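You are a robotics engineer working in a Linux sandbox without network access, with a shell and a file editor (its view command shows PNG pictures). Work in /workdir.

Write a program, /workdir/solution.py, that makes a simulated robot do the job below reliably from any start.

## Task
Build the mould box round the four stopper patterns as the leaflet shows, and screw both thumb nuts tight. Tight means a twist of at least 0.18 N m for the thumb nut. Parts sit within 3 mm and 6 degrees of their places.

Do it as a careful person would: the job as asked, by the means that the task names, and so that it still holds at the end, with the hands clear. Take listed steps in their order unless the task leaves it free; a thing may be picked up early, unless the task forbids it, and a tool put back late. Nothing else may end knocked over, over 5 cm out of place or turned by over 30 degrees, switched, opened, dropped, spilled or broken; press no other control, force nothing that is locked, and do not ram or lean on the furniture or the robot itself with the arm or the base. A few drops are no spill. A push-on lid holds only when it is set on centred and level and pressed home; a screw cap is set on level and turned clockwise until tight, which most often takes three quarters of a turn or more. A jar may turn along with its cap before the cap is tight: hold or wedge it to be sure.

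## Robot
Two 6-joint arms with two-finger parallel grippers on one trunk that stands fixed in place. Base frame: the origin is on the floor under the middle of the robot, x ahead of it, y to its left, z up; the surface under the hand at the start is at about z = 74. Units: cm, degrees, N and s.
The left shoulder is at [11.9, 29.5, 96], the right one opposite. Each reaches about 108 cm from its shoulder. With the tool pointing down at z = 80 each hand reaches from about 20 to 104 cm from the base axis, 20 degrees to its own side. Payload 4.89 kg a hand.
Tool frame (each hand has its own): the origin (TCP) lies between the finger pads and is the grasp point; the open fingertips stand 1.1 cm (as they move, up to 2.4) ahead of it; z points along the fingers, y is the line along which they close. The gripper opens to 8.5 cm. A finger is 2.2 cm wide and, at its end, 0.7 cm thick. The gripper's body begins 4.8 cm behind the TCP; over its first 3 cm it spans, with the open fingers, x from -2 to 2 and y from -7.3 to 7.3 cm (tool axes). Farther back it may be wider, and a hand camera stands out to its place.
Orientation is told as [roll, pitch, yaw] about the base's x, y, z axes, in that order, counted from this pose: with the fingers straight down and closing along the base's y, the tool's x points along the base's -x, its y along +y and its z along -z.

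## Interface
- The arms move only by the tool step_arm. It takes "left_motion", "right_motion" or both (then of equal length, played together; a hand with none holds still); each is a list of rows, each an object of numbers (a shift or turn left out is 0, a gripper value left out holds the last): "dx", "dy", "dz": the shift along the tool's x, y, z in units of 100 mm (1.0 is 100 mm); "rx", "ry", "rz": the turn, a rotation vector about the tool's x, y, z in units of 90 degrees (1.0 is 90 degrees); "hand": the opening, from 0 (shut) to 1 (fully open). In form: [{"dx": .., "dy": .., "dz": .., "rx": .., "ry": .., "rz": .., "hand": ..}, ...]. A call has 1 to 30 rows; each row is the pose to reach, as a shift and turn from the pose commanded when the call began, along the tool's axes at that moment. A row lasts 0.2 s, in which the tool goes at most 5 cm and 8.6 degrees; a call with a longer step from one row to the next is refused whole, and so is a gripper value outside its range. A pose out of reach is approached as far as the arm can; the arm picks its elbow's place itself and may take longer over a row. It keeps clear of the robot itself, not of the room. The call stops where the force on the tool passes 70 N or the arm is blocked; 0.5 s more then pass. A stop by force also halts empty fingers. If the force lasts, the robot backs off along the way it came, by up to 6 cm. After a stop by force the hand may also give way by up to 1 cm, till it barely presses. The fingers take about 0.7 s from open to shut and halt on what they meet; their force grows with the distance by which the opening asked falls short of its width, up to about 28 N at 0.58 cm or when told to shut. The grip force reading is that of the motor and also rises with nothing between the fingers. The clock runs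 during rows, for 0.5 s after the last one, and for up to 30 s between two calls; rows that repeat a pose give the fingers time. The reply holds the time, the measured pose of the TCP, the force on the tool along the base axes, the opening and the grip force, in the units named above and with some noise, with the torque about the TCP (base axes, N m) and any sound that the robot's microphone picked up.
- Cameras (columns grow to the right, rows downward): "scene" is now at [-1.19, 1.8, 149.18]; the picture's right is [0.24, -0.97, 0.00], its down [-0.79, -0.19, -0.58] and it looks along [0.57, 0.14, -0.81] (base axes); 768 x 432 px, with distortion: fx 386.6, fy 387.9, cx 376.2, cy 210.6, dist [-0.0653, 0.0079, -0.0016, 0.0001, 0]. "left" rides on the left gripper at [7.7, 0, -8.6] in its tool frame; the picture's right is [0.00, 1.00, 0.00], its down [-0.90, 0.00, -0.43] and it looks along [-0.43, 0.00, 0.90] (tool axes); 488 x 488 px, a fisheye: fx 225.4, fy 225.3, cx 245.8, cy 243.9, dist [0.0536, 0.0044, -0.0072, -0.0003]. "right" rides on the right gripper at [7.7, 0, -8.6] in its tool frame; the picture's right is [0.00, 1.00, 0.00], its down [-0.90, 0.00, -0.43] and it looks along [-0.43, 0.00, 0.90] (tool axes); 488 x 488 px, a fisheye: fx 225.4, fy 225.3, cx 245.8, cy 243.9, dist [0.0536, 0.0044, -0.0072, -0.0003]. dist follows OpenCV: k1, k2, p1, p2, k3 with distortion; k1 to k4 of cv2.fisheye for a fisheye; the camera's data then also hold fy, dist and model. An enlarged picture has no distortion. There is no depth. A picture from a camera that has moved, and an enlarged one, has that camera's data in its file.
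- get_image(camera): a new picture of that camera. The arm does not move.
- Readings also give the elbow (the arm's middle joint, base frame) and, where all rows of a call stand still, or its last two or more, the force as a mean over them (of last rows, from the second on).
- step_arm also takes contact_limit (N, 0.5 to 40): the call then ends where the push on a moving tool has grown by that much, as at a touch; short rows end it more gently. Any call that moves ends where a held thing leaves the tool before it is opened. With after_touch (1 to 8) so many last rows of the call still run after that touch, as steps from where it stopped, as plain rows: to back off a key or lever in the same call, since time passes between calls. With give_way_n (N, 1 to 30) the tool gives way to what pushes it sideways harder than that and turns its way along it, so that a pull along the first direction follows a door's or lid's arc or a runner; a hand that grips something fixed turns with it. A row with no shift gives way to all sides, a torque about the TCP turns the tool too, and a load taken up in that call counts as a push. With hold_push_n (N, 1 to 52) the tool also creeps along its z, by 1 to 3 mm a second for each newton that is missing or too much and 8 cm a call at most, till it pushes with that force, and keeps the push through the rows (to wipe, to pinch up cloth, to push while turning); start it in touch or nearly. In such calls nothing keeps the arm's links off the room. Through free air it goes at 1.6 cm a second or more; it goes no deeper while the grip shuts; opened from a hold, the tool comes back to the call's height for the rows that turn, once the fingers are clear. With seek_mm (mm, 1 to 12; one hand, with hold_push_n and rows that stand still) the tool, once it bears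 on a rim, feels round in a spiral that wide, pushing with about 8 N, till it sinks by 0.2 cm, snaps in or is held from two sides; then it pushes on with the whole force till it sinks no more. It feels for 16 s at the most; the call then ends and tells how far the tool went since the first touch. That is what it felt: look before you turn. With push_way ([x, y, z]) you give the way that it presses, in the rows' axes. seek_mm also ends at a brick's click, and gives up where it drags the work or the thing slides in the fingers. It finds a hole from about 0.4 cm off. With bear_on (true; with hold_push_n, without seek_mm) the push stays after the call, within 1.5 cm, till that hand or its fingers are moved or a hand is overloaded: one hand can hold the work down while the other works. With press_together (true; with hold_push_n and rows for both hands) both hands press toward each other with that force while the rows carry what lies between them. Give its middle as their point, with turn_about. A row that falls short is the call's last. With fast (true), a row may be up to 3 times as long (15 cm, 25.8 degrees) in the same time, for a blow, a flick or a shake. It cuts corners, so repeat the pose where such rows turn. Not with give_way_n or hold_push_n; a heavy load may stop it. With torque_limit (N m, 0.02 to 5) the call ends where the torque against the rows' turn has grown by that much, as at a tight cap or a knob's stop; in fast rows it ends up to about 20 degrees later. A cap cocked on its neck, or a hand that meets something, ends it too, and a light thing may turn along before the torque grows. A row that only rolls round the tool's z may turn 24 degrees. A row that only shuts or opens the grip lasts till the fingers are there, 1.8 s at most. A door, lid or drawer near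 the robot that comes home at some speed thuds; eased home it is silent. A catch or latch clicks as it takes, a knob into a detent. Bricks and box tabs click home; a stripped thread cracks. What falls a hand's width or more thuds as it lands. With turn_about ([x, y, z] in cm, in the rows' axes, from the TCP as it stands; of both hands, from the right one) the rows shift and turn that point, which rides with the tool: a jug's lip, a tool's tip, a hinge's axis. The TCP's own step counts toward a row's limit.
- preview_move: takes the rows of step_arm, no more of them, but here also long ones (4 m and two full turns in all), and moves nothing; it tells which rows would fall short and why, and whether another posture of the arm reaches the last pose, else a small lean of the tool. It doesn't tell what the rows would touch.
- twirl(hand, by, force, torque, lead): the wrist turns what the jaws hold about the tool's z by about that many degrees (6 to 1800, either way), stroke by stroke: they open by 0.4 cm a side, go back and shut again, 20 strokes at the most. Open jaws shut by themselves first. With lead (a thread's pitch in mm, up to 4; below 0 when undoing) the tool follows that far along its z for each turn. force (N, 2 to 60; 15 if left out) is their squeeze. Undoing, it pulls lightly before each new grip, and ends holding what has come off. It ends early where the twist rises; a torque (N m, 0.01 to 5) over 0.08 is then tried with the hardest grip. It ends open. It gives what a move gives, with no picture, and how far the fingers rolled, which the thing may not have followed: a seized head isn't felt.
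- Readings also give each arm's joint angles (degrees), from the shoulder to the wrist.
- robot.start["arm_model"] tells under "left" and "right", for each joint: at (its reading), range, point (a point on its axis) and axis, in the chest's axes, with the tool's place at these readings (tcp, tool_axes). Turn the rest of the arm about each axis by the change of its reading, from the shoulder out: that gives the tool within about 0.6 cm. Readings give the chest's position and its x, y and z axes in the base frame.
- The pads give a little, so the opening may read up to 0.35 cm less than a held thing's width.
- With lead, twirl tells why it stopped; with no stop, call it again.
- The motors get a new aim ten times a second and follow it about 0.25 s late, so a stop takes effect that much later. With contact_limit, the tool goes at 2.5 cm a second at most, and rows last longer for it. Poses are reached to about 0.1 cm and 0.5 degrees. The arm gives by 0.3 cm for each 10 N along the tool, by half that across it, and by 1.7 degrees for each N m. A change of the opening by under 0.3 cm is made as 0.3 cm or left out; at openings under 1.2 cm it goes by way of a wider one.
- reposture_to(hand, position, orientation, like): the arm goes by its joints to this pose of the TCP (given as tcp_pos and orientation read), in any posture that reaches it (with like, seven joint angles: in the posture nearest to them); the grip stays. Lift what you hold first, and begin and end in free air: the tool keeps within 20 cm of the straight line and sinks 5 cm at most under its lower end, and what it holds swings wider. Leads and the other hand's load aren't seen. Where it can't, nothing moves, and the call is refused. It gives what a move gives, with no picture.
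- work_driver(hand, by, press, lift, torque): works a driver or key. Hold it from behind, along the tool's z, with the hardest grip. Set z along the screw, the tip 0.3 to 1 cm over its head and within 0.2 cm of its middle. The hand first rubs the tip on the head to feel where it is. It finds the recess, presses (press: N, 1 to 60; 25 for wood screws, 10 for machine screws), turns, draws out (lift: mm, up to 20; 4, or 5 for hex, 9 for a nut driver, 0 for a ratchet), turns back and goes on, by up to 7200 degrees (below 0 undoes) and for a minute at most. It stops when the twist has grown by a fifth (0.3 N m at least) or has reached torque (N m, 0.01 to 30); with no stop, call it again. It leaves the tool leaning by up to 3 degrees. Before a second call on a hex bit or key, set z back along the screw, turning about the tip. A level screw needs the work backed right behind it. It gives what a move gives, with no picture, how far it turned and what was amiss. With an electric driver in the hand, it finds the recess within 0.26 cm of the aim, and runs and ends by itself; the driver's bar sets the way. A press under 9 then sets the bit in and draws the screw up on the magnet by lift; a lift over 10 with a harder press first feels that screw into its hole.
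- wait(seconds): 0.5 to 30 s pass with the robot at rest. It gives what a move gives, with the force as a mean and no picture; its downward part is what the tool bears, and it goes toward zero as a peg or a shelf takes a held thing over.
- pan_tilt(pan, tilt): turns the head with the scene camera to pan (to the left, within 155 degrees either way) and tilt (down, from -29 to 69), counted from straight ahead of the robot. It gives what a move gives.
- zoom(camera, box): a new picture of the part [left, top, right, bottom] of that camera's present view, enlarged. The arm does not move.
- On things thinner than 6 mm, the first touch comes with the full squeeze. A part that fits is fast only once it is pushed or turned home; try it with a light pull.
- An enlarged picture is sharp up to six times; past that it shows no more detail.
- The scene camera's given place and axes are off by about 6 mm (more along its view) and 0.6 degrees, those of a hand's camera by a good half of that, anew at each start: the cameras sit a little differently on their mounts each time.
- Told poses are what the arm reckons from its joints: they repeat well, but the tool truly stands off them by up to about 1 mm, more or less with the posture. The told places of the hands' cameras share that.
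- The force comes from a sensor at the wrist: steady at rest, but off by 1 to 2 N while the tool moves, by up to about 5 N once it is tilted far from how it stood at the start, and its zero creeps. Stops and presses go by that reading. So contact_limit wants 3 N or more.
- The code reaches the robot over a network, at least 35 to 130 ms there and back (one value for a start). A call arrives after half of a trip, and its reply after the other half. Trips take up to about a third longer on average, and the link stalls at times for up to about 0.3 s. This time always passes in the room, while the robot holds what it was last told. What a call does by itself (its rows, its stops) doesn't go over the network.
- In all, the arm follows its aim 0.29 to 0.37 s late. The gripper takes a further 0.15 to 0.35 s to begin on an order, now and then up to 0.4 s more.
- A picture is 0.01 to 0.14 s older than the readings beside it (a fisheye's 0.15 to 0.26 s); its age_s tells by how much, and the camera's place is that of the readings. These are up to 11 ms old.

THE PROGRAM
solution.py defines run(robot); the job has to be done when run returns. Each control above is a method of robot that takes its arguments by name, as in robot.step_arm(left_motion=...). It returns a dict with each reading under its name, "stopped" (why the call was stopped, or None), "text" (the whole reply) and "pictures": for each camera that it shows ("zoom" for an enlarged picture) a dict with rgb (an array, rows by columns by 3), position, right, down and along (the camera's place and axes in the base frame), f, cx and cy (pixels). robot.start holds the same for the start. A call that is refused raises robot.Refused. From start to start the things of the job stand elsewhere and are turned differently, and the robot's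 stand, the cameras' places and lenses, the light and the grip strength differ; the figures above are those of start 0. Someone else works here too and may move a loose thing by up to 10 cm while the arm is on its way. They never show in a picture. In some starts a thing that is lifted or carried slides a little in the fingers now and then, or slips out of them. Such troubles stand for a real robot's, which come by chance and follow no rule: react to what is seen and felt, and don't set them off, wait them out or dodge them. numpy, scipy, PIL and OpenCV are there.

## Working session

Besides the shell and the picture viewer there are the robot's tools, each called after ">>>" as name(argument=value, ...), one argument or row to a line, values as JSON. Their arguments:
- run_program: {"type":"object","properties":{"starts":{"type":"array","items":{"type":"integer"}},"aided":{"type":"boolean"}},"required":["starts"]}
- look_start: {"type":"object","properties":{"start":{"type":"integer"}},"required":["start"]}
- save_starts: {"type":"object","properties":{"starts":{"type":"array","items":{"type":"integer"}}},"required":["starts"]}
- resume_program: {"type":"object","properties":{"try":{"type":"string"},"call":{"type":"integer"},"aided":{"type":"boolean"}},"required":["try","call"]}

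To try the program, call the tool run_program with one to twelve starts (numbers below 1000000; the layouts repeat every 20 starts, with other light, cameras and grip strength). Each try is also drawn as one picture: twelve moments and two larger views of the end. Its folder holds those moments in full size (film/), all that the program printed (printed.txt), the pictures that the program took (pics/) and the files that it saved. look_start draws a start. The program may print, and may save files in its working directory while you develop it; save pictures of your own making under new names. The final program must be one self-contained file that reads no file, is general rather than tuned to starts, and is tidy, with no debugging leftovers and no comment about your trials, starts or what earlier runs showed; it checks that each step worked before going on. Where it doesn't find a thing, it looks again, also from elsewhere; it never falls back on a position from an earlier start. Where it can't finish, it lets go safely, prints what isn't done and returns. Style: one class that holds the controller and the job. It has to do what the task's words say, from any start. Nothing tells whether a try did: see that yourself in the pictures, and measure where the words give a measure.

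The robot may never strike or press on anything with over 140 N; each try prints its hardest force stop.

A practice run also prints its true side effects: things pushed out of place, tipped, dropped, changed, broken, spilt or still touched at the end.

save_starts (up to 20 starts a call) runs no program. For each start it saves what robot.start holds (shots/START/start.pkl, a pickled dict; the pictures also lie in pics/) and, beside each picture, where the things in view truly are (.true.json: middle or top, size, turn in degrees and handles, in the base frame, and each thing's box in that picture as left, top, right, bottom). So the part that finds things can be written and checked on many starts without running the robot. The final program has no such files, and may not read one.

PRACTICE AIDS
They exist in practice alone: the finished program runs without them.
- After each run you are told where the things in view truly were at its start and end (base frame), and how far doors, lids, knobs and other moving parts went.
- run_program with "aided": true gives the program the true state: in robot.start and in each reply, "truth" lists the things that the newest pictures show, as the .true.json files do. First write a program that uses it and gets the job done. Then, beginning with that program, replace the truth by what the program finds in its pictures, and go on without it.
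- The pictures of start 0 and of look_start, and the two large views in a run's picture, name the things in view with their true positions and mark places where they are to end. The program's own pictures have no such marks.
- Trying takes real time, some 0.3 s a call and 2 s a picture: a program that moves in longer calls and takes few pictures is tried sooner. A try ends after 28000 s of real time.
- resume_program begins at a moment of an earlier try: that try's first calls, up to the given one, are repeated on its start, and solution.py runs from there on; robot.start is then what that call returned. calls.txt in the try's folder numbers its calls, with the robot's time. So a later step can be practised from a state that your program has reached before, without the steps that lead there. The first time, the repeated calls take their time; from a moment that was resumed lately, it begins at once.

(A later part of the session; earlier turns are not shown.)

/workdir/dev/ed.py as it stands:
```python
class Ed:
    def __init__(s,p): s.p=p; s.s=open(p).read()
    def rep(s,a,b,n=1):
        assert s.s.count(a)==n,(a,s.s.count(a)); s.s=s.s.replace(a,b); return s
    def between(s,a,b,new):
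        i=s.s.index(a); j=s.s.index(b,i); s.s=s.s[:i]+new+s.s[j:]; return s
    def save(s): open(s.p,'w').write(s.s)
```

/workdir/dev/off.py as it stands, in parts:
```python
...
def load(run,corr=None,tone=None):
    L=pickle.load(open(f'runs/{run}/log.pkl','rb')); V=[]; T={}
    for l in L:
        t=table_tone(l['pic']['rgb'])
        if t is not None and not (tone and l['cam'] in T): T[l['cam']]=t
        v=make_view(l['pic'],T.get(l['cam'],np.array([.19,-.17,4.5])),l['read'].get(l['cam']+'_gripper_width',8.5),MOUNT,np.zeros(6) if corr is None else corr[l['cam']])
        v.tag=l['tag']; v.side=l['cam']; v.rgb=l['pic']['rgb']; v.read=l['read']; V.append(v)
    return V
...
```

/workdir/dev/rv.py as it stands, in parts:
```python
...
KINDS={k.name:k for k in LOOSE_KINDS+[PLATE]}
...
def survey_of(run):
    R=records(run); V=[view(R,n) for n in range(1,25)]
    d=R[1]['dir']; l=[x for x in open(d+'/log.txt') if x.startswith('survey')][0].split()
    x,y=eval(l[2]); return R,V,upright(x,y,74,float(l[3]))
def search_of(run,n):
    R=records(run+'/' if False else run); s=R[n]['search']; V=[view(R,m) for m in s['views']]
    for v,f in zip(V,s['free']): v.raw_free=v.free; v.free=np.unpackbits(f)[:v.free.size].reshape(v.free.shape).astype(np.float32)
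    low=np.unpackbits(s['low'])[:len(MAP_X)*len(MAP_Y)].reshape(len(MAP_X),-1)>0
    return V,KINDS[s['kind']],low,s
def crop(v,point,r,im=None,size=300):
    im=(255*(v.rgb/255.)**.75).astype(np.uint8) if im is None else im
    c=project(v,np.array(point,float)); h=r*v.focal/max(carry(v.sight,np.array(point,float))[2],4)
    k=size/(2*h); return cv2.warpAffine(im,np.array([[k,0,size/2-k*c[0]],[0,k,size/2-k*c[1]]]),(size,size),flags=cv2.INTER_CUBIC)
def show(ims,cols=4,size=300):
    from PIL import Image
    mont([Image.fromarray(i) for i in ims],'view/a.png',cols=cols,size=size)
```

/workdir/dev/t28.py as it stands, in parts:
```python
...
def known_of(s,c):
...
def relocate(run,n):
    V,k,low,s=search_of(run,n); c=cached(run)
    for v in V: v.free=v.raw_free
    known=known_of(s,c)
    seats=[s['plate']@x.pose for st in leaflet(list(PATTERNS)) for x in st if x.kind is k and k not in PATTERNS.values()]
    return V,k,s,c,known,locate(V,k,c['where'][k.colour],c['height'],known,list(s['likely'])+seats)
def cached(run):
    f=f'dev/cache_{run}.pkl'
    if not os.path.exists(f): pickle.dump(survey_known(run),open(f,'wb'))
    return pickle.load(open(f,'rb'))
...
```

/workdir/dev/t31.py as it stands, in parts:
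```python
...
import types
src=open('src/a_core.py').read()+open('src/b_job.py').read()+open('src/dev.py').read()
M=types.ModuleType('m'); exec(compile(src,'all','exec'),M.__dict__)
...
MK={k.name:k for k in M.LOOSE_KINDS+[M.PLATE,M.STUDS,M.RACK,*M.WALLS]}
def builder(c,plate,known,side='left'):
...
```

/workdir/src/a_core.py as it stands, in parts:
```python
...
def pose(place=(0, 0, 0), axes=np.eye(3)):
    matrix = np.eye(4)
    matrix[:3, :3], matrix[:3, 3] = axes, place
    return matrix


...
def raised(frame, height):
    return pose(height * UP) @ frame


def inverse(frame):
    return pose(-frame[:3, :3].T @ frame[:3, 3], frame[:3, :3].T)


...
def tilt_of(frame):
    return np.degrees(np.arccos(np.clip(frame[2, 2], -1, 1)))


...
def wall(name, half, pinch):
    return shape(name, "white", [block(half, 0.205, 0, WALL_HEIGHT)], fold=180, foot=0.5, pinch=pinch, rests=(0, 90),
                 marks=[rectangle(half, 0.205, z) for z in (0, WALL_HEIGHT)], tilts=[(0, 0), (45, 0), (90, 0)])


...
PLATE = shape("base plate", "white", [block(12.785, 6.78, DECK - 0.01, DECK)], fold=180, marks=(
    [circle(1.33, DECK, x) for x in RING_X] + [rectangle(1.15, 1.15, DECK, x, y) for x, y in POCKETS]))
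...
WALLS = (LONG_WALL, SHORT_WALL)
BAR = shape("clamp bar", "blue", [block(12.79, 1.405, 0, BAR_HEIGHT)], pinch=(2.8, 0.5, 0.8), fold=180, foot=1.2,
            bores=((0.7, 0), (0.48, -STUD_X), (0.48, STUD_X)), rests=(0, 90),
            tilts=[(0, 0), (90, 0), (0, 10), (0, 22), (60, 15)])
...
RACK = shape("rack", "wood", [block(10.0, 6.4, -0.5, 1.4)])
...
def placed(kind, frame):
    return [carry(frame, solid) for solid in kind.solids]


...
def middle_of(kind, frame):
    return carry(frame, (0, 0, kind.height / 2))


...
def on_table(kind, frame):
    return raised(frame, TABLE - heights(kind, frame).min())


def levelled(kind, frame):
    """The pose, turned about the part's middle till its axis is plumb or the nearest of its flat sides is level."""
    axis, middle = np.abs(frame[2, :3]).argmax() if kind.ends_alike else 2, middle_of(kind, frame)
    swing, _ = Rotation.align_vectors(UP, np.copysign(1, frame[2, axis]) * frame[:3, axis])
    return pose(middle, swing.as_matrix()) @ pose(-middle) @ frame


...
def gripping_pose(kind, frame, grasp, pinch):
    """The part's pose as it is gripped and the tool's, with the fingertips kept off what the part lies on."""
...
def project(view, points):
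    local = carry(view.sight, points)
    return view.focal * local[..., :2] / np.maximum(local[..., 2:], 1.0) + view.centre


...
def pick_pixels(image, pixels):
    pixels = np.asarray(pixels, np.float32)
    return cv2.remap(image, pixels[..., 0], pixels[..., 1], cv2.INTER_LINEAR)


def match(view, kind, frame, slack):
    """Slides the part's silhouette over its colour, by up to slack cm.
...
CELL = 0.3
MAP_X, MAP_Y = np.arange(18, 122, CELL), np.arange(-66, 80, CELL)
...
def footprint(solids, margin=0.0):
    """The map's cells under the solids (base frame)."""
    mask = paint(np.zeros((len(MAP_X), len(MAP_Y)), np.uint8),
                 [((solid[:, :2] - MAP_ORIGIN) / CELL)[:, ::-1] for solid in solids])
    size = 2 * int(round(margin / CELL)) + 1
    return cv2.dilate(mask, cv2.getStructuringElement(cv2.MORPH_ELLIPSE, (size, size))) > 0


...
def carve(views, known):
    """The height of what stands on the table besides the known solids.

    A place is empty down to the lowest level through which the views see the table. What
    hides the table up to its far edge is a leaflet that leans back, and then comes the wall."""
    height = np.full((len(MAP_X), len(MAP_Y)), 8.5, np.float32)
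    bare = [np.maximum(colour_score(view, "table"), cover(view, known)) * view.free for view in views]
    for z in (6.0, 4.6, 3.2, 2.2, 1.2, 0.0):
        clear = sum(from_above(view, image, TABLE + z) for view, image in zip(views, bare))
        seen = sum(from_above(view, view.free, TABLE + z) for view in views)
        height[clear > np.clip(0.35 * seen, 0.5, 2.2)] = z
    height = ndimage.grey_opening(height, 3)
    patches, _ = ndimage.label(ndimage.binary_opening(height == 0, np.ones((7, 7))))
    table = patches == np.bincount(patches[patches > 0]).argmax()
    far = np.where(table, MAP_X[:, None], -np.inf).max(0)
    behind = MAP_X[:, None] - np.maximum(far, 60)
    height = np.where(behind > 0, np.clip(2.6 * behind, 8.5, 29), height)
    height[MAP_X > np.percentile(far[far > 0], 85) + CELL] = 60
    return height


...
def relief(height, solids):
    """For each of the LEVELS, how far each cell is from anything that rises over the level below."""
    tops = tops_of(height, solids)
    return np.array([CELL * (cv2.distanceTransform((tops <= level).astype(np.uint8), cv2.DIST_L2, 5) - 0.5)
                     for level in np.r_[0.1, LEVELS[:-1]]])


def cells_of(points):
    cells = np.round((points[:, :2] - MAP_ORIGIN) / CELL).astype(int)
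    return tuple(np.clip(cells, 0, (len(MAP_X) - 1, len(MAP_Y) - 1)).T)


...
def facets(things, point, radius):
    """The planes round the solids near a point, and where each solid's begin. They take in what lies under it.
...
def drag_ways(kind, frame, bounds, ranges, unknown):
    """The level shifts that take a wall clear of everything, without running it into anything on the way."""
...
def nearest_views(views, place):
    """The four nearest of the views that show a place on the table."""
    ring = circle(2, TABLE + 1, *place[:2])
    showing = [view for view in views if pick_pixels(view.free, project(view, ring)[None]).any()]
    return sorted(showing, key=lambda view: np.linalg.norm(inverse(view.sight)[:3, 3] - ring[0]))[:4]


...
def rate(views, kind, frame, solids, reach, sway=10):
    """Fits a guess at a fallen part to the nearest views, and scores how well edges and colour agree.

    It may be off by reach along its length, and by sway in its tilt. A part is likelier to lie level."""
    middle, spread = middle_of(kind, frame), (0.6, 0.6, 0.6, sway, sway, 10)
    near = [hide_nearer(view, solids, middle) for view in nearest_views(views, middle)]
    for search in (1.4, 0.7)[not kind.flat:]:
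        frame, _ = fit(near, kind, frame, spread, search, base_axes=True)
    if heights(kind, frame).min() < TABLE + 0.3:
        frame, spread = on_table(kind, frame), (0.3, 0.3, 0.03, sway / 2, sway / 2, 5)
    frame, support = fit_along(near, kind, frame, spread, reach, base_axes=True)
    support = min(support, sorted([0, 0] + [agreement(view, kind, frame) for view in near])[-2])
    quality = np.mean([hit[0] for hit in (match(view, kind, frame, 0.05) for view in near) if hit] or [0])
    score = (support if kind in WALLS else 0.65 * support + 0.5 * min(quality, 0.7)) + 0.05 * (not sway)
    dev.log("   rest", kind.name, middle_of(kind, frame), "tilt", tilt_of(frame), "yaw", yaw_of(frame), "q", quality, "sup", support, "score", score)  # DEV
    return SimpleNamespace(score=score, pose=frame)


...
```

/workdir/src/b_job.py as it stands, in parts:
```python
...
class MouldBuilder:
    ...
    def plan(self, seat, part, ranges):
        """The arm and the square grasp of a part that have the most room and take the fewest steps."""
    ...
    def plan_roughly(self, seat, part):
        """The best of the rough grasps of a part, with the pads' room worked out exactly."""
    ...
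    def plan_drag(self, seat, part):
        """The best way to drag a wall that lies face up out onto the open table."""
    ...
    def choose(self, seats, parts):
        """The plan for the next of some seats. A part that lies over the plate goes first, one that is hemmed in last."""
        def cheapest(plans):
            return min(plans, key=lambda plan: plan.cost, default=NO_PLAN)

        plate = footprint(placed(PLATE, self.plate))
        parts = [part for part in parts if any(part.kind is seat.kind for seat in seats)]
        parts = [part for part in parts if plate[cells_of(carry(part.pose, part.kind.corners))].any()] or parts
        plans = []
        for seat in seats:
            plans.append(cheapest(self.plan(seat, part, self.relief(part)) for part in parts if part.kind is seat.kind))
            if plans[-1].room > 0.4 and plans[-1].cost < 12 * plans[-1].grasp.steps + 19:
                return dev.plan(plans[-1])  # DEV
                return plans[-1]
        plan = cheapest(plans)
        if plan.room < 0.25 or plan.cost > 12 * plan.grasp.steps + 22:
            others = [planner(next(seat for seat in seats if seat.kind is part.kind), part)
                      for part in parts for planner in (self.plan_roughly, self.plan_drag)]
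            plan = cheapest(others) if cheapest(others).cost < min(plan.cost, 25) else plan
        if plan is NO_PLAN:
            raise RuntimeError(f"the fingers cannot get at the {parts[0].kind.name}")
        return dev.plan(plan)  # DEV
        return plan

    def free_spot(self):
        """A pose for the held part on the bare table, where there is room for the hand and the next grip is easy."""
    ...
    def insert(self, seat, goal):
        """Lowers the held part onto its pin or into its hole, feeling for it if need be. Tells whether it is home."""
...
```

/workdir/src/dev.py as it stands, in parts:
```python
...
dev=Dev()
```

View /workdir/view/a.png

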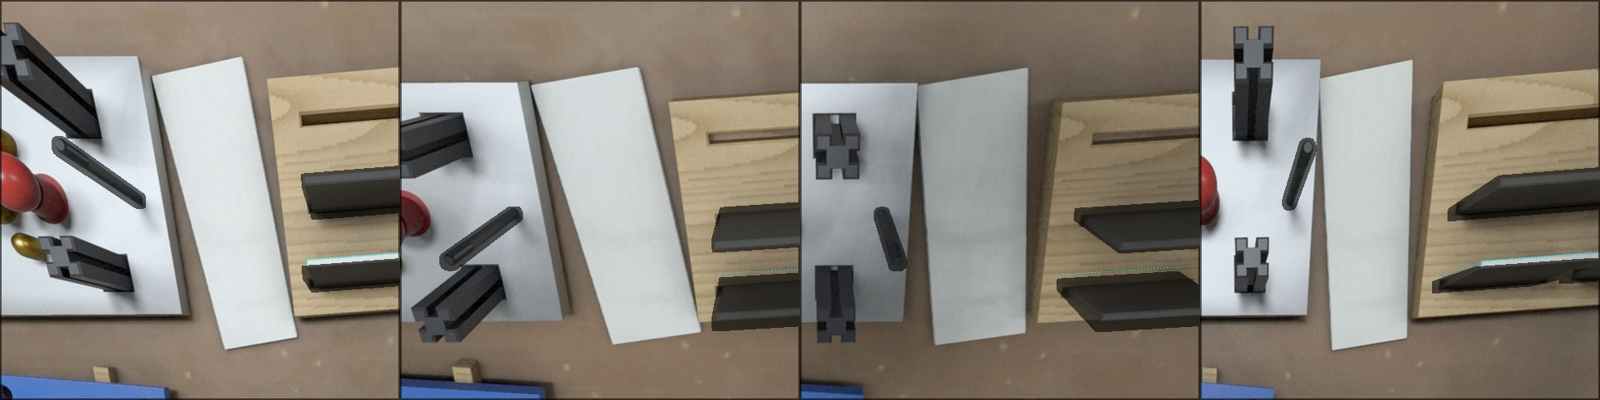

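```bash
cd /workdir && python - <<'E'
import sys; sys.path.insert(0,'dev')
from ed import Ed
e=Ed('src/a_core.py')
e.rep('''    quality = np.mean([hit[0] for hit in (match(view, kind, frame, 0.05) for view in near) if hit] or [0])
    score = (support if kind in WALLS else 0.65 * support + 0.5 * min(quality, 0.7)) + 0.05 * (not sway)
''','''    shown = [hit[0] for hit in (match(view, kind, frame, 0.05) for view in near) if hit]
    support, quality = (support, np.mean(shown)) if shown else (0.65 * support, 0)
    score = (support if kind in WALLS else 0.65 * support + 0.5 * min(quality, 0.7)) + 0.05 * (not sway)
''')
e.save()
E
rm -f /tmp/reloc_013_start3_188.pkl; cat > dev/t33.py <<'E'
from t31 import *
for a in sys.argv[1:]:
    run,n=a.split(':'); run='013_start'+run if '_' not in run else run; n=int(n)
    f=f'/tmp/reloc_{run}_{n}.pkl'
    if not os.path.exists(f):
        V,k,s,c,known,F=relocate(run,n); pickle.dump(F,open(f,'wb'))
    V,k,low,s=search_of(run,n); c=cached(run); known=known_of(s,c); F=pickle.load(open(f,'rb'))
    b=builder(c,s['plate'],known); part=SimpleNamespace(kind=MK[k.name],pose=F[0].pose); b.parts.append(part)
    seat=[x for x in b.seats if x.kind is part.kind and not x.filled][0]
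    print('##',a,F[0].score,middle_of(k,part.pose),tilt_of(part.pose))
    bounds=M.facets(b.known(part),middle_of(k,part.pose),40)
    print('ways',list(M.drag_ways(part.kind,part.pose,bounds,b.relief(part),M.relief(b.height,[]))))
    for p in (b.plan(seat,part,b.relief(part)),b.plan_roughly(seat,part),b.plan_drag(seat,part)):
        if p is not M.NO_PLAN: M.dev.plan(p)
        else: print('none')
E
python dev/t33.py 3:188 7:173
```

```text
## 3:188 0.8198056801195815 [60.16 27.62 74.26] 90.00000005593763
ways [array([-17.79,  -2.71,   0.  ])]
plan long wall left [60.16,27.62,74.26] pitch 0 slant 0 edge True steps 1 room -0.15 cost 39.58 direct True
plan long wall left [60.16,27.62,74.26] pitch 0 slant 0 edge False steps 0 room 0.36 cost 8.69 direct False ROUGH w 6.00 open 7.20 shift 0 base 7.28 z [-0.,0.,-1.] y [-0.15,0.99,0.]
plan long wall left [60.16,27.62,74.26] pitch 0 slant 0 edge False steps 0 room 1.27 cost 7.92 direct False DRAG [-17.79,-2.71,0.]
## 7:173 0.9113428943937418 [55.52 18.94 75.93] 63.51501082542811
ways [array([-19.33,   5.13,   0.  ])]
none
plan long wall left [55.52,18.94,75.93] pitch 0 slant 0 edge False steps 0 room 0.69 cost 11.48 direct False ROUGH w 6.00 open 7.20 shift 0 base 11.44 z [-0.13,-0.43,-0.9] y [0.25,0.86,-0.45]
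plan long wall left [55.52,18.94,75.93] pitch 0 slant 0 edge False steps 0 room -0.15 cost 53.89 direct False DRAG [-19.33,5.13,0.]
```

```bash
cd /workdir && cat > dev/t34.py <<'E'
from t31 import *
M.dev.plan=lambda p:p
for run in sorted(glob.glob('runs/012_*')+glob.glob('runs/013_*')):
    run=run[5:]; c=cached(run)
    A=RACK.corners; B=c['rack'][0]; R_,e_=Rotation.align_vectors(B-B.mean(0),A-A.mean(0))
    known=[(KINDS[n],T) for n,T in c['parts']]+[(RACK,pose(B.mean(0)-R_.apply(A.mean(0)),R_.as_matrix()))]
    b=builder(c,c['plate'],known); t=time.time(); out=[]
    for seats in b.steps:
        while (empty:=[s for s in seats if not s.filled]):
            t1=time.time(); p=b.choose(empty,b.parts); b.side=p.side
            if p.spot is None or p.room<.4 or p.grasp.slant or time.time()-t1>3: out.append(f'{p.part.kind.name}({p.side[0]} r{p.room:.2f} c{p.cost:.0f} s{p.grasp.slant} {"ROUGH" if p.grasp.rough else ""}{"" if p.spot is not None else " indirect"} {time.time()-t1:.1f}s)')
            p.seat.filled=True; b.parts=[x for x in b.parts if x is not p.part]
    print(run,'%.0fs'%(time.time()-t),*out,flush=True)
E
sed -i '1i import glob' dev/t34.py; timeout 570 python dev/t34.py
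```

```text
012_start0 3s corner post(l r0.81 c3 s0 ROUGH indirect 0.8s) clamp bar(l r0.45 c2 s0 ROUGH indirect 0.4s)
012_start10 62s locating dome(r r0.75 c15 s30  indirect 0.1s) corner post(l r1.65 c11 s45  indirect 0.0s) clamp bar(l r-0.15 c29 s0  60.9s)
012_start15 2s clamp bar(l r0.64 c2 s0 ROUGH indirect 0.4s) funnel(r r2.25 c4 s15  0.1s)
012_start17 4s ball pattern(r r1.35 c11 s30  indirect 0.1s) corner post(l r3.75 c8 s15  indirect 0.0s) clamp bar(l r0.32 c3 s0 ROUGH indirect 1.9s)
012_start2 7s locating dome(r r1.35 c11 s30  indirect 0.1s) corner post(l r3.21 c9 s15  indirect 0.0s) clamp bar(l r0.39 c7 s0 ROUGH indirect 5.3s)
012_start4 28s clamp bar(l r0.30 c8 s0 ROUGH indirect 26.0s)
012_start5 9s locating dome(r r2.85 c9 s15  indirect 0.1s) corner post(l r3.75 c8 s15  indirect 0.0s) clamp bar(r r0.30 c8 s0 ROUGH indirect 7.3s)
012_start9 2s corner post(l r2.12 c9 s15  indirect 0.1s) corner post(l r4.05 c11 s30  indirect 0.0s) thumb nut(r r1.35 c12 s30  indirect 0.1s)
013_start1 6s clamp bar(r r0.72 c4 s0 ROUGH indirect 4.2s)
013_start11 82s clamp bar(l r-0.15 c27 s0  80.8s)
013_start12 24s clamp bar(l r0.15 c11 s0 ROUGH indirect 21.9s)
013_start13 46s clamp bar(r r0.15 c10 s0 ROUGH indirect 44.9s)
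013_start14 2s corner post(l r1.05 c10 s15  indirect 0.0s)
013_start16 1s corner post(l r3.08 c8 s15  indirect 0.0s)
013_start18 2s drum pattern(r r1.95 c8 s15  indirect 0.1s) corner post(l r5.37 c9 s15  indirect 0.0s)
013_start19 6s clamp bar(l r0.45 c4 s0 ROUGH indirect 4.7s)
013_start3 10s clamp bar(l r0.32 c5 s0 ROUGH indirect 8.1s)
013_start6 2s
013_start7 1s
013_start8 17s clamp bar(l r0.15 c10 s0 ROUGH indirect 15.8s)
```

```bash
cd /workdir && for r in runs/01[0123]_*; do echo $(basename $r) $(grep -m1 "^plan clamp bar" $r/log.txt | cut -c15-140); done; grep -h "^plan" runs/012_start0/log.txt | grep -E "post" | head -5
```

```text
010_start2
010_start3
010_start4
010_start6
011_start11 left [81.9,11.1,75.1] angle 180 lean 0 room -0.15 cost 27.02 direct True
011_start3 left [71.73,8.4,75.1] angle 180 lean 0 room -0.15 cost 27.01 direct True
011_start7 left [65.4,-1.65,75.1] angle 180 lean 0 room 1.17 cost 1.60 direct True
011_start8 right [77.7,0.6,75.1] angle 0 lean 0 room -0.15 cost 27.22 direct True
012_start0
012_start10 left [86.55,-0.46,75.7] pitch -0.00 slant 0 edge False steps 0 room -0.15 cost 28.89 direct True
012_start15
012_start17
012_start2
012_start4 left [81.6,14.5,75.7] pitch -0.00 slant 0 edge False steps 0 room -0.15 cost 27.02 direct True
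012_start5 left [85.99,-1.2,75.7] pitch -0.00 slant 0 edge False steps 0 room -0.15 cost 28.79 direct True
012_start9
013_start1 left [86.89,7.19,75.7] pitch -0.00 slant 0 edge False steps 0 room -0.15 cost 28.35 direct True
013_start11 left [81.9,11.1,75.7] pitch -0.00 slant 0 edge False steps 0 room -0.15 cost 27.32 direct True
013_start12 left [72.51,10.1,75.7] pitch -0.00 slant 0 edge False steps 0 room -0.15 cost 26.90 direct True
013_start13 left [81.6,3.9,75.7] pitch -0.00 slant 0 edge False steps 0 room -0.15 cost 27.03 direct True
013_start14 left [70.27,3.9,75.7] pitch -0.00 slant 0 edge False steps 0 room 1.05 cost 1.66 direct True
013_start16 right [82.9,-9.41,75.7] pitch -0.00 slant 0 edge False steps 0 room 3.45 cost 0.94 direct True
013_start18 right [77.48,-2.57,75.7] pitch -0.00 slant 0 edge False steps 0 room 1.66 cost 0.73 direct True
013_start19 left [77.52,20.27,75.7] pitch -0.00 slant 0 edge False steps 0 room -0.15 cost 27.36 direct True
013_start3 left [71.7,8.36,75.7] pitch -0.00 slant 0 edge False steps 0 room -0.15 cost 27.01 direct True
013_start6 left [75.,22.96,75.7] pitch -0.00 slant 0 edge False steps 0 room 1.35 cost 1.19 direct True
013_start7 left [65.28,-1.62,75.7] pitch -0.00 slant 0 edge False steps 0 room 1.17 cost 1.60 direct True
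013_start8 right [77.57,0.58,75.7] pitch -0.00 slant 0 edge False steps 0 room -0.15 cost 26.92 direct True
plan corner post left [69.46,58.71,77.5] pitch -0.00 slant 0 edge False steps 0 room 6.21 cost 0.10 direct True
plan corner post left [67.8,-1.8,77.5] pitch -0.00 slant 0 edge False steps 0 room 2.67 cost 0.21 direct True
plan corner post left [64.65,46.22,77.5] pitch -0.00 slant 0 edge False steps 0 room 1.65 cost 0.62 direct True
plan corner post left [93.35,48.55,77.5] pitch -0.00 slant 15 edge False steps 0 room -0.15 cost 34.59 direct False
plan corner post left [61.91,24.04,77.5] pitch -0.00 slant 0 edge False steps 0 room 4.88 cost 0.07 direct True
```

```bash
cd /workdir && cat > dev/t35.py <<'E'
from t28 import *
ims=[]
for run in ['013_start11','012_start10','013_start13','013_start3']:
    c=cached(run); T=[T for n,T in c['parts'] if n=='clamp bar'][0]
    i,j=cells_of(T[:3,3][None]); i,j=i[0],j[0]
    im=cv2.applyColorMap(np.clip(c['height']*25+(c['height']>0)*30,0,255).astype(np.uint8),cv2.COLORMAP_TURBO)[...,::-1].copy()
    m=footprint(placed(BAR,T)); im[m^ndimage.binary_erosion(m)]=255
    ims.append(cv2.resize(np.ascontiguousarray(im[i-55:i+55,j-55:j+55][::-1,::-1]),(330,330),interpolation=0))
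    R,V,plate=survey_of(run); v=nearest_views(V,T[:3,3])[0]; ims.append(crop(v,T[:3,3],16,(255*(v.rgb/255.)**.75).astype(np.uint8)))
    print(np.unique(c['height'][footprint(placed(BAR,T),2.5)],return_counts=True))
show(ims,4,330)
E
python dev/t35.py
```

```text
(array([0.]), array([2634]))
(array([0.]), array([2576]))
(array([0. , 1.2]), array([2603,   15]))
(array([0. , 1.2]), array([2602,    9]))
```

View /workdir/view/a.png

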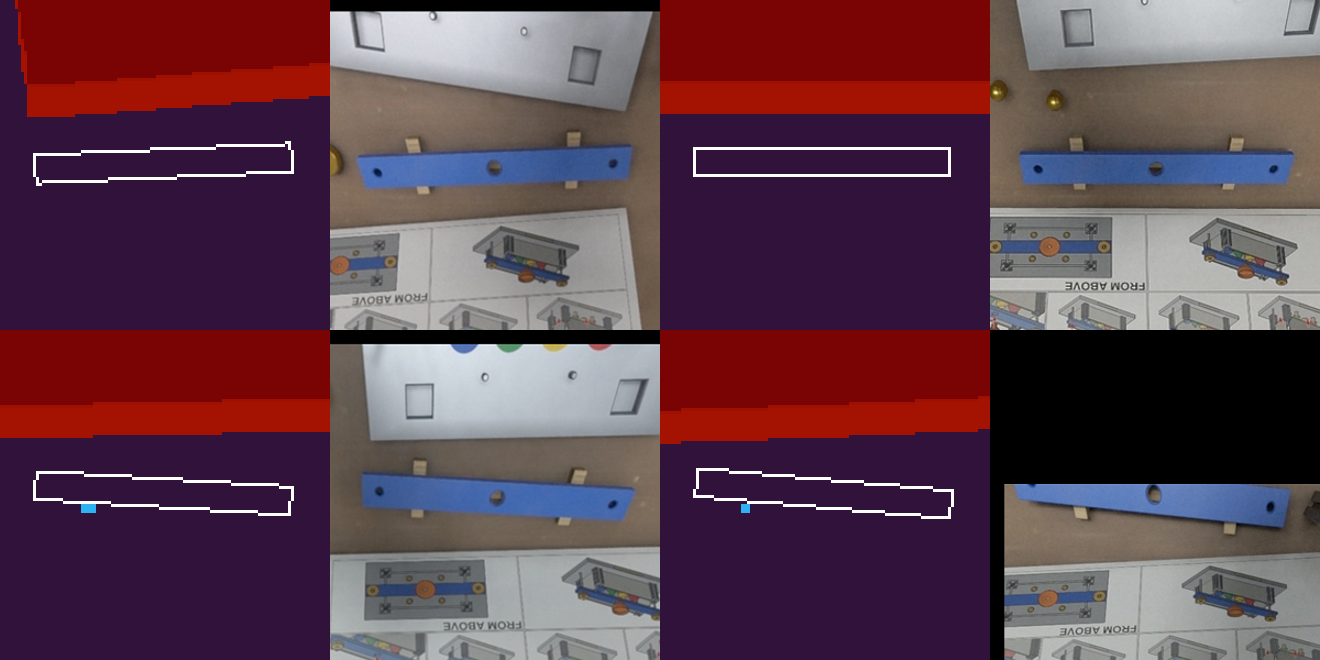

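```bash
cd /workdir && ls shots | head -30 | tr '\n' ' '; python - <<'E'
import json,glob
for s in (11,13,0):
    f=glob.glob(f'shots/{s}/pics/*scene*.true.json')[0]; d=json.load(open(f))
    d=d if isinstance(d,list) else d.get('things',d)
    for t in d:
        n=t.get('name','')
        if not any(k in n for k in('pattern','dome','post','wall','nut')): print(s,{k:v for k,v in t.items() if k!='box'})
E
```

```text
0 1 10 100 11 12 1201 13 14 15 16 17 18 19 2 3 4 424244 5 55502 6 7 7005 8 9 999983 11 {'name': 'mould box base', 'centre': [68.9, 11.0, 78.8], 'size': [25.6, 13.6, 9.7], 'yaw': -97.0, 'tilt': 0, 'foot_top_z': [74.0, 83.7]}
13 {'name': 'mould box base', 'centre': [70.2, 4.9, 78.8], 'size': [25.6, 13.6, 9.7], 'yaw': -89.0, 'tilt': 0, 'foot_top_z': [74.0, 83.7]}
0 {'name': 'mould box base', 'centre': [51.1, 14.5, 78.8], 'size': [25.6, 13.6, 9.7], 'yaw': -59.0, 'tilt': 0, 'foot_top_z': [74.0, 83.7]}
```

```bash
cd /workdir && python - <<'E'
import json,glob
seen={}
for f in sorted(glob.glob('shots/*/pics/*.true.json')):
    d=json.load(open(f)); d=d if isinstance(d,list) else d.get('things',d)
    for t in d:
        n=t.get('name','')
        if not any(k in n for k in('pattern','dome','post','wall','nut','base')): seen.setdefault(n,[]).append((f.split('/')[1],t.get('centre'),t.get('size'),t.get('yaw'),t.get('tilt')))
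for n,v in seen.items(): print(n,len(v),v[:2])
E
cat > dev/t36.py <<'E'
from t28 import *
ims=[]
for run in ['013_start11','012_start0','013_start13','013_start3','013_start1','012_start15','012_start17','012_start5']:
    c=cached(run)
    im=cv2.applyColorMap(np.clip(c['height']*8+(c['height']>0)*30,0,255).astype(np.uint8),cv2.COLORMAP_TURBO)[...,::-1].copy()
    im[footprint([s for n,T in c['parts'] for s in placed(KINDS[n],T)]+placed(PLATE,c['plate'])+c['rack'])]=255
    ims.append(np.ascontiguousarray(im[::-1,::-1]))
show(ims,4,380)
E
python dev/t36.py
```

```text
(no output)
```

View /workdir/view/a.png

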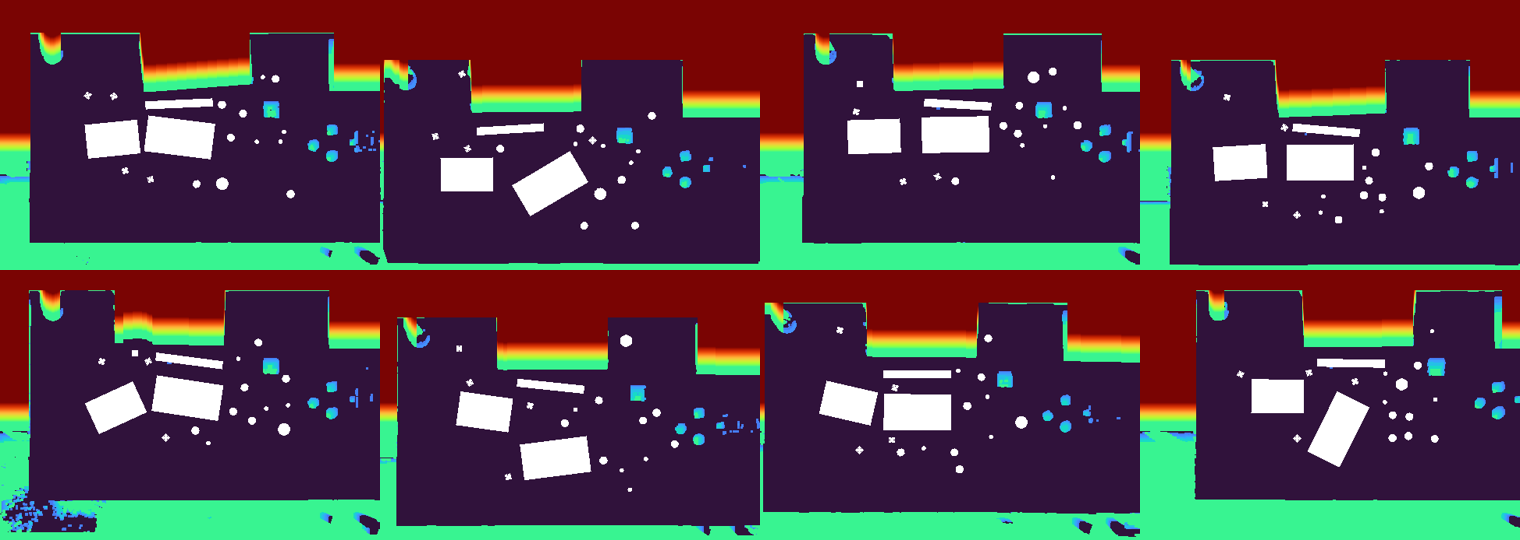

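```bash
cd /workdir && cat > dev/t37.py <<'E'
from t28 import *
for run in ['013_start13','012_start15','012_start0']:
    c=cached(run); R,V,plate=survey_of(run); h=c['height']
    T=[T for n,T in c['parts'] if n=='clamp bar'][0]; y0=T[1,3]-4
    j=cells_of(np.array([[60,y0]]))[1][0]; far=MAP_X[np.flatnonzero(h[:,j]==0).max()]
    res=[]
    for lean in np.arange(6,36,2.):
      for off in np.arange(-1.5,1.6,.3):
        y,z=np.meshgrid(np.arange(y0-8,y0+8,.1),np.arange(1,9,.1)); P=np.dstack([far+off+z*np.tan(np.radians(lean)),y,z+74])
        S=[]
        for v in V:
            u=project(v,P); f=pick_pixels(v.free,u)
            if f.mean()>.99 and inverse(v.sight)[0,3]<far: g=pick_pixels(v.tones[2],u); g=g-cv2.GaussianBlur(g,(0,0),8); S.append(g/g.std())
        if len(S)>1: res.append((round(float(((np.sum(S,0)**2).mean()-len(S))/(len(S)*(len(S)-1))),2),lean,round(off,1),len(S)))
    print(run,far,sorted(res)[::-1][:3])
E
python dev/t37.py
```

```text
013_start13 87.30000000000017 [(0.95, np.float64(34.0), np.float64(-0.9), 3), (0.95, np.float64(32.0), np.float64(-0.6), 3), (0.95, np.float64(30.0), np.float64(-0.3), 3)]
012_start15 83.40000000000015 [(0.89, np.float64(32.0), np.float64(-0.3), 5), (0.89, np.float64(30.0), np.float64(0.0), 5), (0.89, np.float64(30.0), np.float64(-0.3), 5)]
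012_start0 78.60000000000014 [(0.93, np.float64(30.0), np.float64(-0.3), 4), (0.92, np.float64(28.0), np.float64(0.0), 4), (0.91, np.float64(34.0), np.float64(-0.9), 4)]
```

```bash
cd /workdir && python - <<'E'
import sys; sys.path.insert(0,'dev')
from ed import Ed
e=Ed('src/a_core.py')
e.rep('''    far = np.where(table, MAP_X[:, None], -np.inf).max(0)
    behind = MAP_X[:, None] - np.maximum(far, 60)
    height = np.where(behind > 0, np.clip(2.6 * behind, 8.5, 29), height)
''','''    far, span = (table * MAP_X[:, None]).max(0), int(15 / CELL)
    straight = ndimage.grey_dilation((ndimage.morphological_gradient(far, span) < 2.5) & (far > 60), span)
    behind = MAP_X[:, None] - np.maximum(far, 60)
    height = np.where(behind > 0, np.clip(np.where(straight, 2.0 * behind + 0.6, np.maximum(2.6 * behind, 8.5)), 0, 29),
                      height)
''')
e.rep('''    A place is empty down to the lowest level through which the views see the table. What
    hides the table up to its far edge is a leaflet that leans back, and then comes the wall."""''','''    A place is empty down to the lowest level through which the views see the table. What hides the
    table from a straight line up to its far edge is a leaflet that leans back, and then comes the wall."""''')
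e.save()
e=Ed('src/b_job.py')
e.rep("plan = cheapest(others) if cheapest(others).cost < min(plan.cost, 25) else plan","plan = cheapest(others) if cheapest(others).cost < min(plan.cost - 12, 25) else plan")
e.save()
E
rm dev/cache_0*.pkl; (ls runs | grep -E '^012' | xargs -n1 python -c "
import sys; sys.path.insert(0,'dev'); from t28 import *; cached(sys.argv[1])" &  ls runs | grep -E '^013' | xargs -n1 python -c "
import sys; sys.path.insert(0,'dev'); from t28 import *; cached(sys.argv[1])"; wait) 2>&1 | tail -5
```

```text
(no output)
```

```bash
cd /workdir && timeout 570 python dev/t34.py; python dev/t36.py
```

```text
012_start0 3s corner post(l r0.81 c3 s0 ROUGH indirect 1.0s)
012_start10 2s locating dome(r r0.75 c15 s30  indirect 0.1s) corner post(l r1.65 c11 s45  indirect 0.0s)
012_start15 2s funnel(r r2.25 c4 s15  0.1s)
012_start17 2s ball pattern(r r1.35 c11 s30  indirect 0.1s) corner post(l r3.75 c8 s15  indirect 0.1s)
012_start2 2s locating dome(r r1.14 c11 s15  indirect 0.1s) corner post(l r3.21 c9 s15  indirect 0.1s) clamp bar(l r1.65 c3 s15  0.0s)
012_start4 2s
012_start5 2s locating dome(r r1.95 c8 s15  indirect 0.1s) corner post(l r3.75 c8 s15  indirect 0.1s)
012_start9 2s corner post(l r2.12 c9 s15  indirect 0.1s) corner post(l r4.05 c11 s30  indirect 0.0s) thumb nut(r r1.35 c12 s30  indirect 0.1s)
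013_start1 2s thumb nut(r r2.19 c6 s0  indirect 0.1s)
013_start11 2s
013_start12 2s
013_start13 2s
013_start14 2s corner post(l r1.05 c10 s15  indirect 0.0s)
013_start16 2s corner post(l r3.08 c8 s15  indirect 0.0s)
013_start18 2s drum pattern(r r1.95 c8 s15  indirect 0.1s) corner post(l r5.37 c9 s15  indirect 0.0s)
013_start19 2s
013_start3 2s
013_start6 2s
013_start7 2s
013_start8 2s
```

View /workdir/view/a.png

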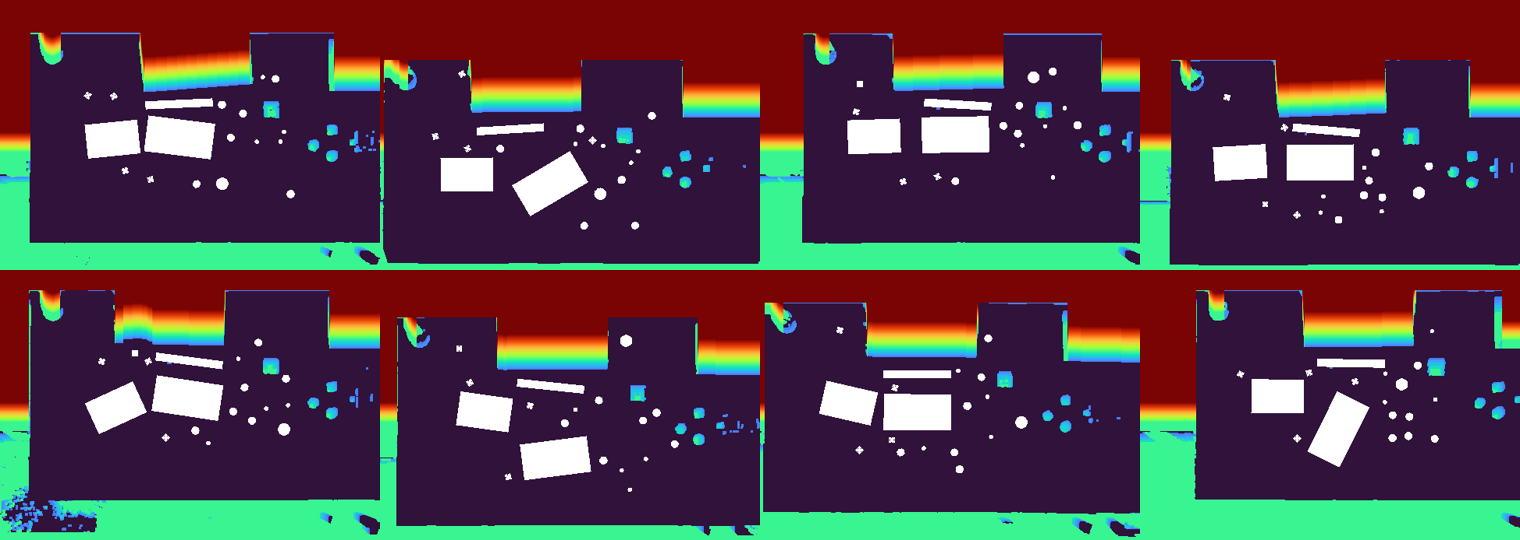

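```bash
cd /workdir && ls /tmp/reloc_* | sed 's/.*start//; s/.pkl//; s/_/:/' | tr '\n' ' '; cat > dev/t38.py <<'E'
from t31 import *
M.dev.plan=lambda p:p
def chain(b,part):
    out=[]
    for i in range(6):
        seats=[x for x in b.seats if x.kind is part.kind and not x.filled]; t=time.time()
        b.parts=[p for p in b.parts if p is not part]; b.held=None
        try: p=b.choose(seats,[part])
        except RuntimeError as e: out.append(str(e)); break
        g=p.grasp; b.side=p.side
        out.append(f'[{p.side[0]} {middle_of(part.kind,part.pose)[:2].round()} t{tilt_of(part.pose):.0f} s{g.slant} {"DRAG" if g.way is not None else "ROUGH w%.1f"%g.width if g.rough else "edge" if g.edgewise else ""} r{p.room:.1f} c{p.cost:.0f}{" D" if p.spot is not None else ""} {time.time()-t:.0f}s]')
        if p.spot is not None: break
        if g.way is not None: part.pose=M.on_table(part.kind,M.levelled(part.kind,pose(g.way)@part.pose)); continue
        frame,tool=M.gripping_pose(part.kind,part.pose,g,p.pinch)
        if g.edgewise: out.append('handover?'); break
        b.held=SimpleNamespace(kind=part.kind,grip=inverse(tool)@frame,width=g.width); b.tool=lambda side=None:raised(tool,3); b.opening=lambda:g.width; t=time.time()
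        try: part.pose=b.free_spot()
        except RuntimeError as e: out.append(str(e)); break
        out.append('%.0fs'%(time.time()-t))
    return ' '.join(out)
if __name__=='__main__':
  for a in sys.argv[1:]:
    run,n=a.split(':'); run='013_start'+run if '_' not in run else run; n=int(n)
    f=f'/tmp/reloc_{run}_{n}.pkl'
    if not os.path.exists(f):
        V,k,s,c,known,F=relocate(run,n); pickle.dump(F,open(f,'wb'))
    V,k,low,s=search_of(run,n); c=cached(run); known=known_of(s,c); F=pickle.load(open(f,'rb'))
    b=builder(c,s['plate'],known); part=SimpleNamespace(kind=MK[k.name],pose=F[0].pose)
    print(a,k.name,chain(b,part),flush=True)
E
timeout 560 python dev/t38.py $(ls /tmp/reloc_* | sed 's/.*start//; s/.pkl//; s/_/:/' | tr '\n' ' ')
```

```text
11:144 12:166 13:337 13:75 14:110 14:263 16:138 18:191 18:75 19:184 3:188 3:209 6:117 7:173 7:365 11:144 corner post [l [65.  2.] t51 s0 ROUGH w2.0 r0.5 c5 1s] 1s [l [53.  6.] t0 s0  r4.2 c0 D 0s]
12:166 corner post [l [61. -0.] t90 s0 ROUGH w7.0 r0.9 c1 0s] 1s [l [44. 24.] t90 s-45  r1.9 c11 0s] 1s [l [62. 21.] t0 s0  r4.0 c0 D 0s]
13:337 short wall [l [66. 19.] t102 s0 ROUGH w7.2 r0.4 c4 1s] 1s [l [53. 18.] t90 s0 edge r5.0 c12 D 0s]
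13:75 ball pattern [r [74. -0.] t79 s0 ROUGH w2.7 r0.3 c6 1s] 1s [r [53. -3.] t87 s-45  r2.9 c11 0s] 2s [l [53.  0.] t0 s0  r3.8 c0 D 0s]
14:110 faceted pattern [l [56. 13.] t85 s0 ROUGH w4.5 r0.3 c6 1s] 1s [l [41.  6.] t87 s-45  r2.6 c11 0s] 1s [l [41.  6.] t0 s0  r4.4 c0 D 0s]
14:263 long wall [l [54. 28.] t128 s0 DRAG r1.4 c6 4s] [l [45. 25.] t90 s0 DRAG r3.5 c5 1s] [l [42. 23.] t90 s0 edge r2.2 c13 D 0s]
16:138 corner post [l [55.  9.] t29 s0 ROUGH w2.0 r0.8 c1 0s] 1s [l [53. 21.] t0 s0  r5.0 c0 D 0s]
18:191 corner post [r [59. -4.] t63 s0 ROUGH w7.0 r0.2 c13 7s] 1s [r [44. -3.] t90 s-45  r3.5 c11 0s] 1s [r [44.  0.] t0 s0  r6.5 c0 D 0s]
18:75 drum pattern [r [ 94. -22.] t80 s0 ROUGH w2.7 r0.1 c10 3s] 3s [r [ 50. -30.] t87 s-45  r3.7 c11 0s] 2s [r [ 50. -30.] t0 s0  r6.4 c0 D 0s]
19:184 long wall [l [45. 55.] t90 s0 DRAG r2.1 c5 1s] [l [44. 57.] t90 s0 edge r0.5 c21 D 0s]
3:188 long wall [l [60. 28.] t90 s0 DRAG r1.3 c8 1s] [r [42. 25.] t90 s0 edge r5.0 c14 D 0s]
3:209 short wall [l [59.  5.] t61 s0 ROUGH w6.0 r0.5 c3 1s] 1s [l [44.  3.] t90 s0 edge r5.0 c12 D 0s]
6:117 faceted pattern [l [60. 17.] t88 s0 ROUGH w2.6 r0.2 c10 2s] 1s [l [59.  3.] t87 s-45  r3.0 c11 0s] 1s [l [59.  3.] t0 s0  r4.1 c0 D 0s]
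7:173 long wall [l [56. 19.] t64 s0 ROUGH w6.0 r0.7 c11 2s] 1s [l [47. 30.] t90 s0 edge r2.2 c13 D 0s]
7:365 thumb nut [l [58. 11.] t180 s0 ROUGH w2.7 r0.1 c12 7s] 2s [l [68. 12.] t180 s-45  r3.5 c23 0s] 2s [l [74. 12.] t90 s-45  r3.8 c11 0s] 2s [l [74. 12.] t90 s-45  r3.8 c11 0s] 2s [l [74. 12.] t90 s-45  r3.8 c11 0s] 2s [l [74. 12.] t90 s-45  r3.8 c11 0s] 2s
```

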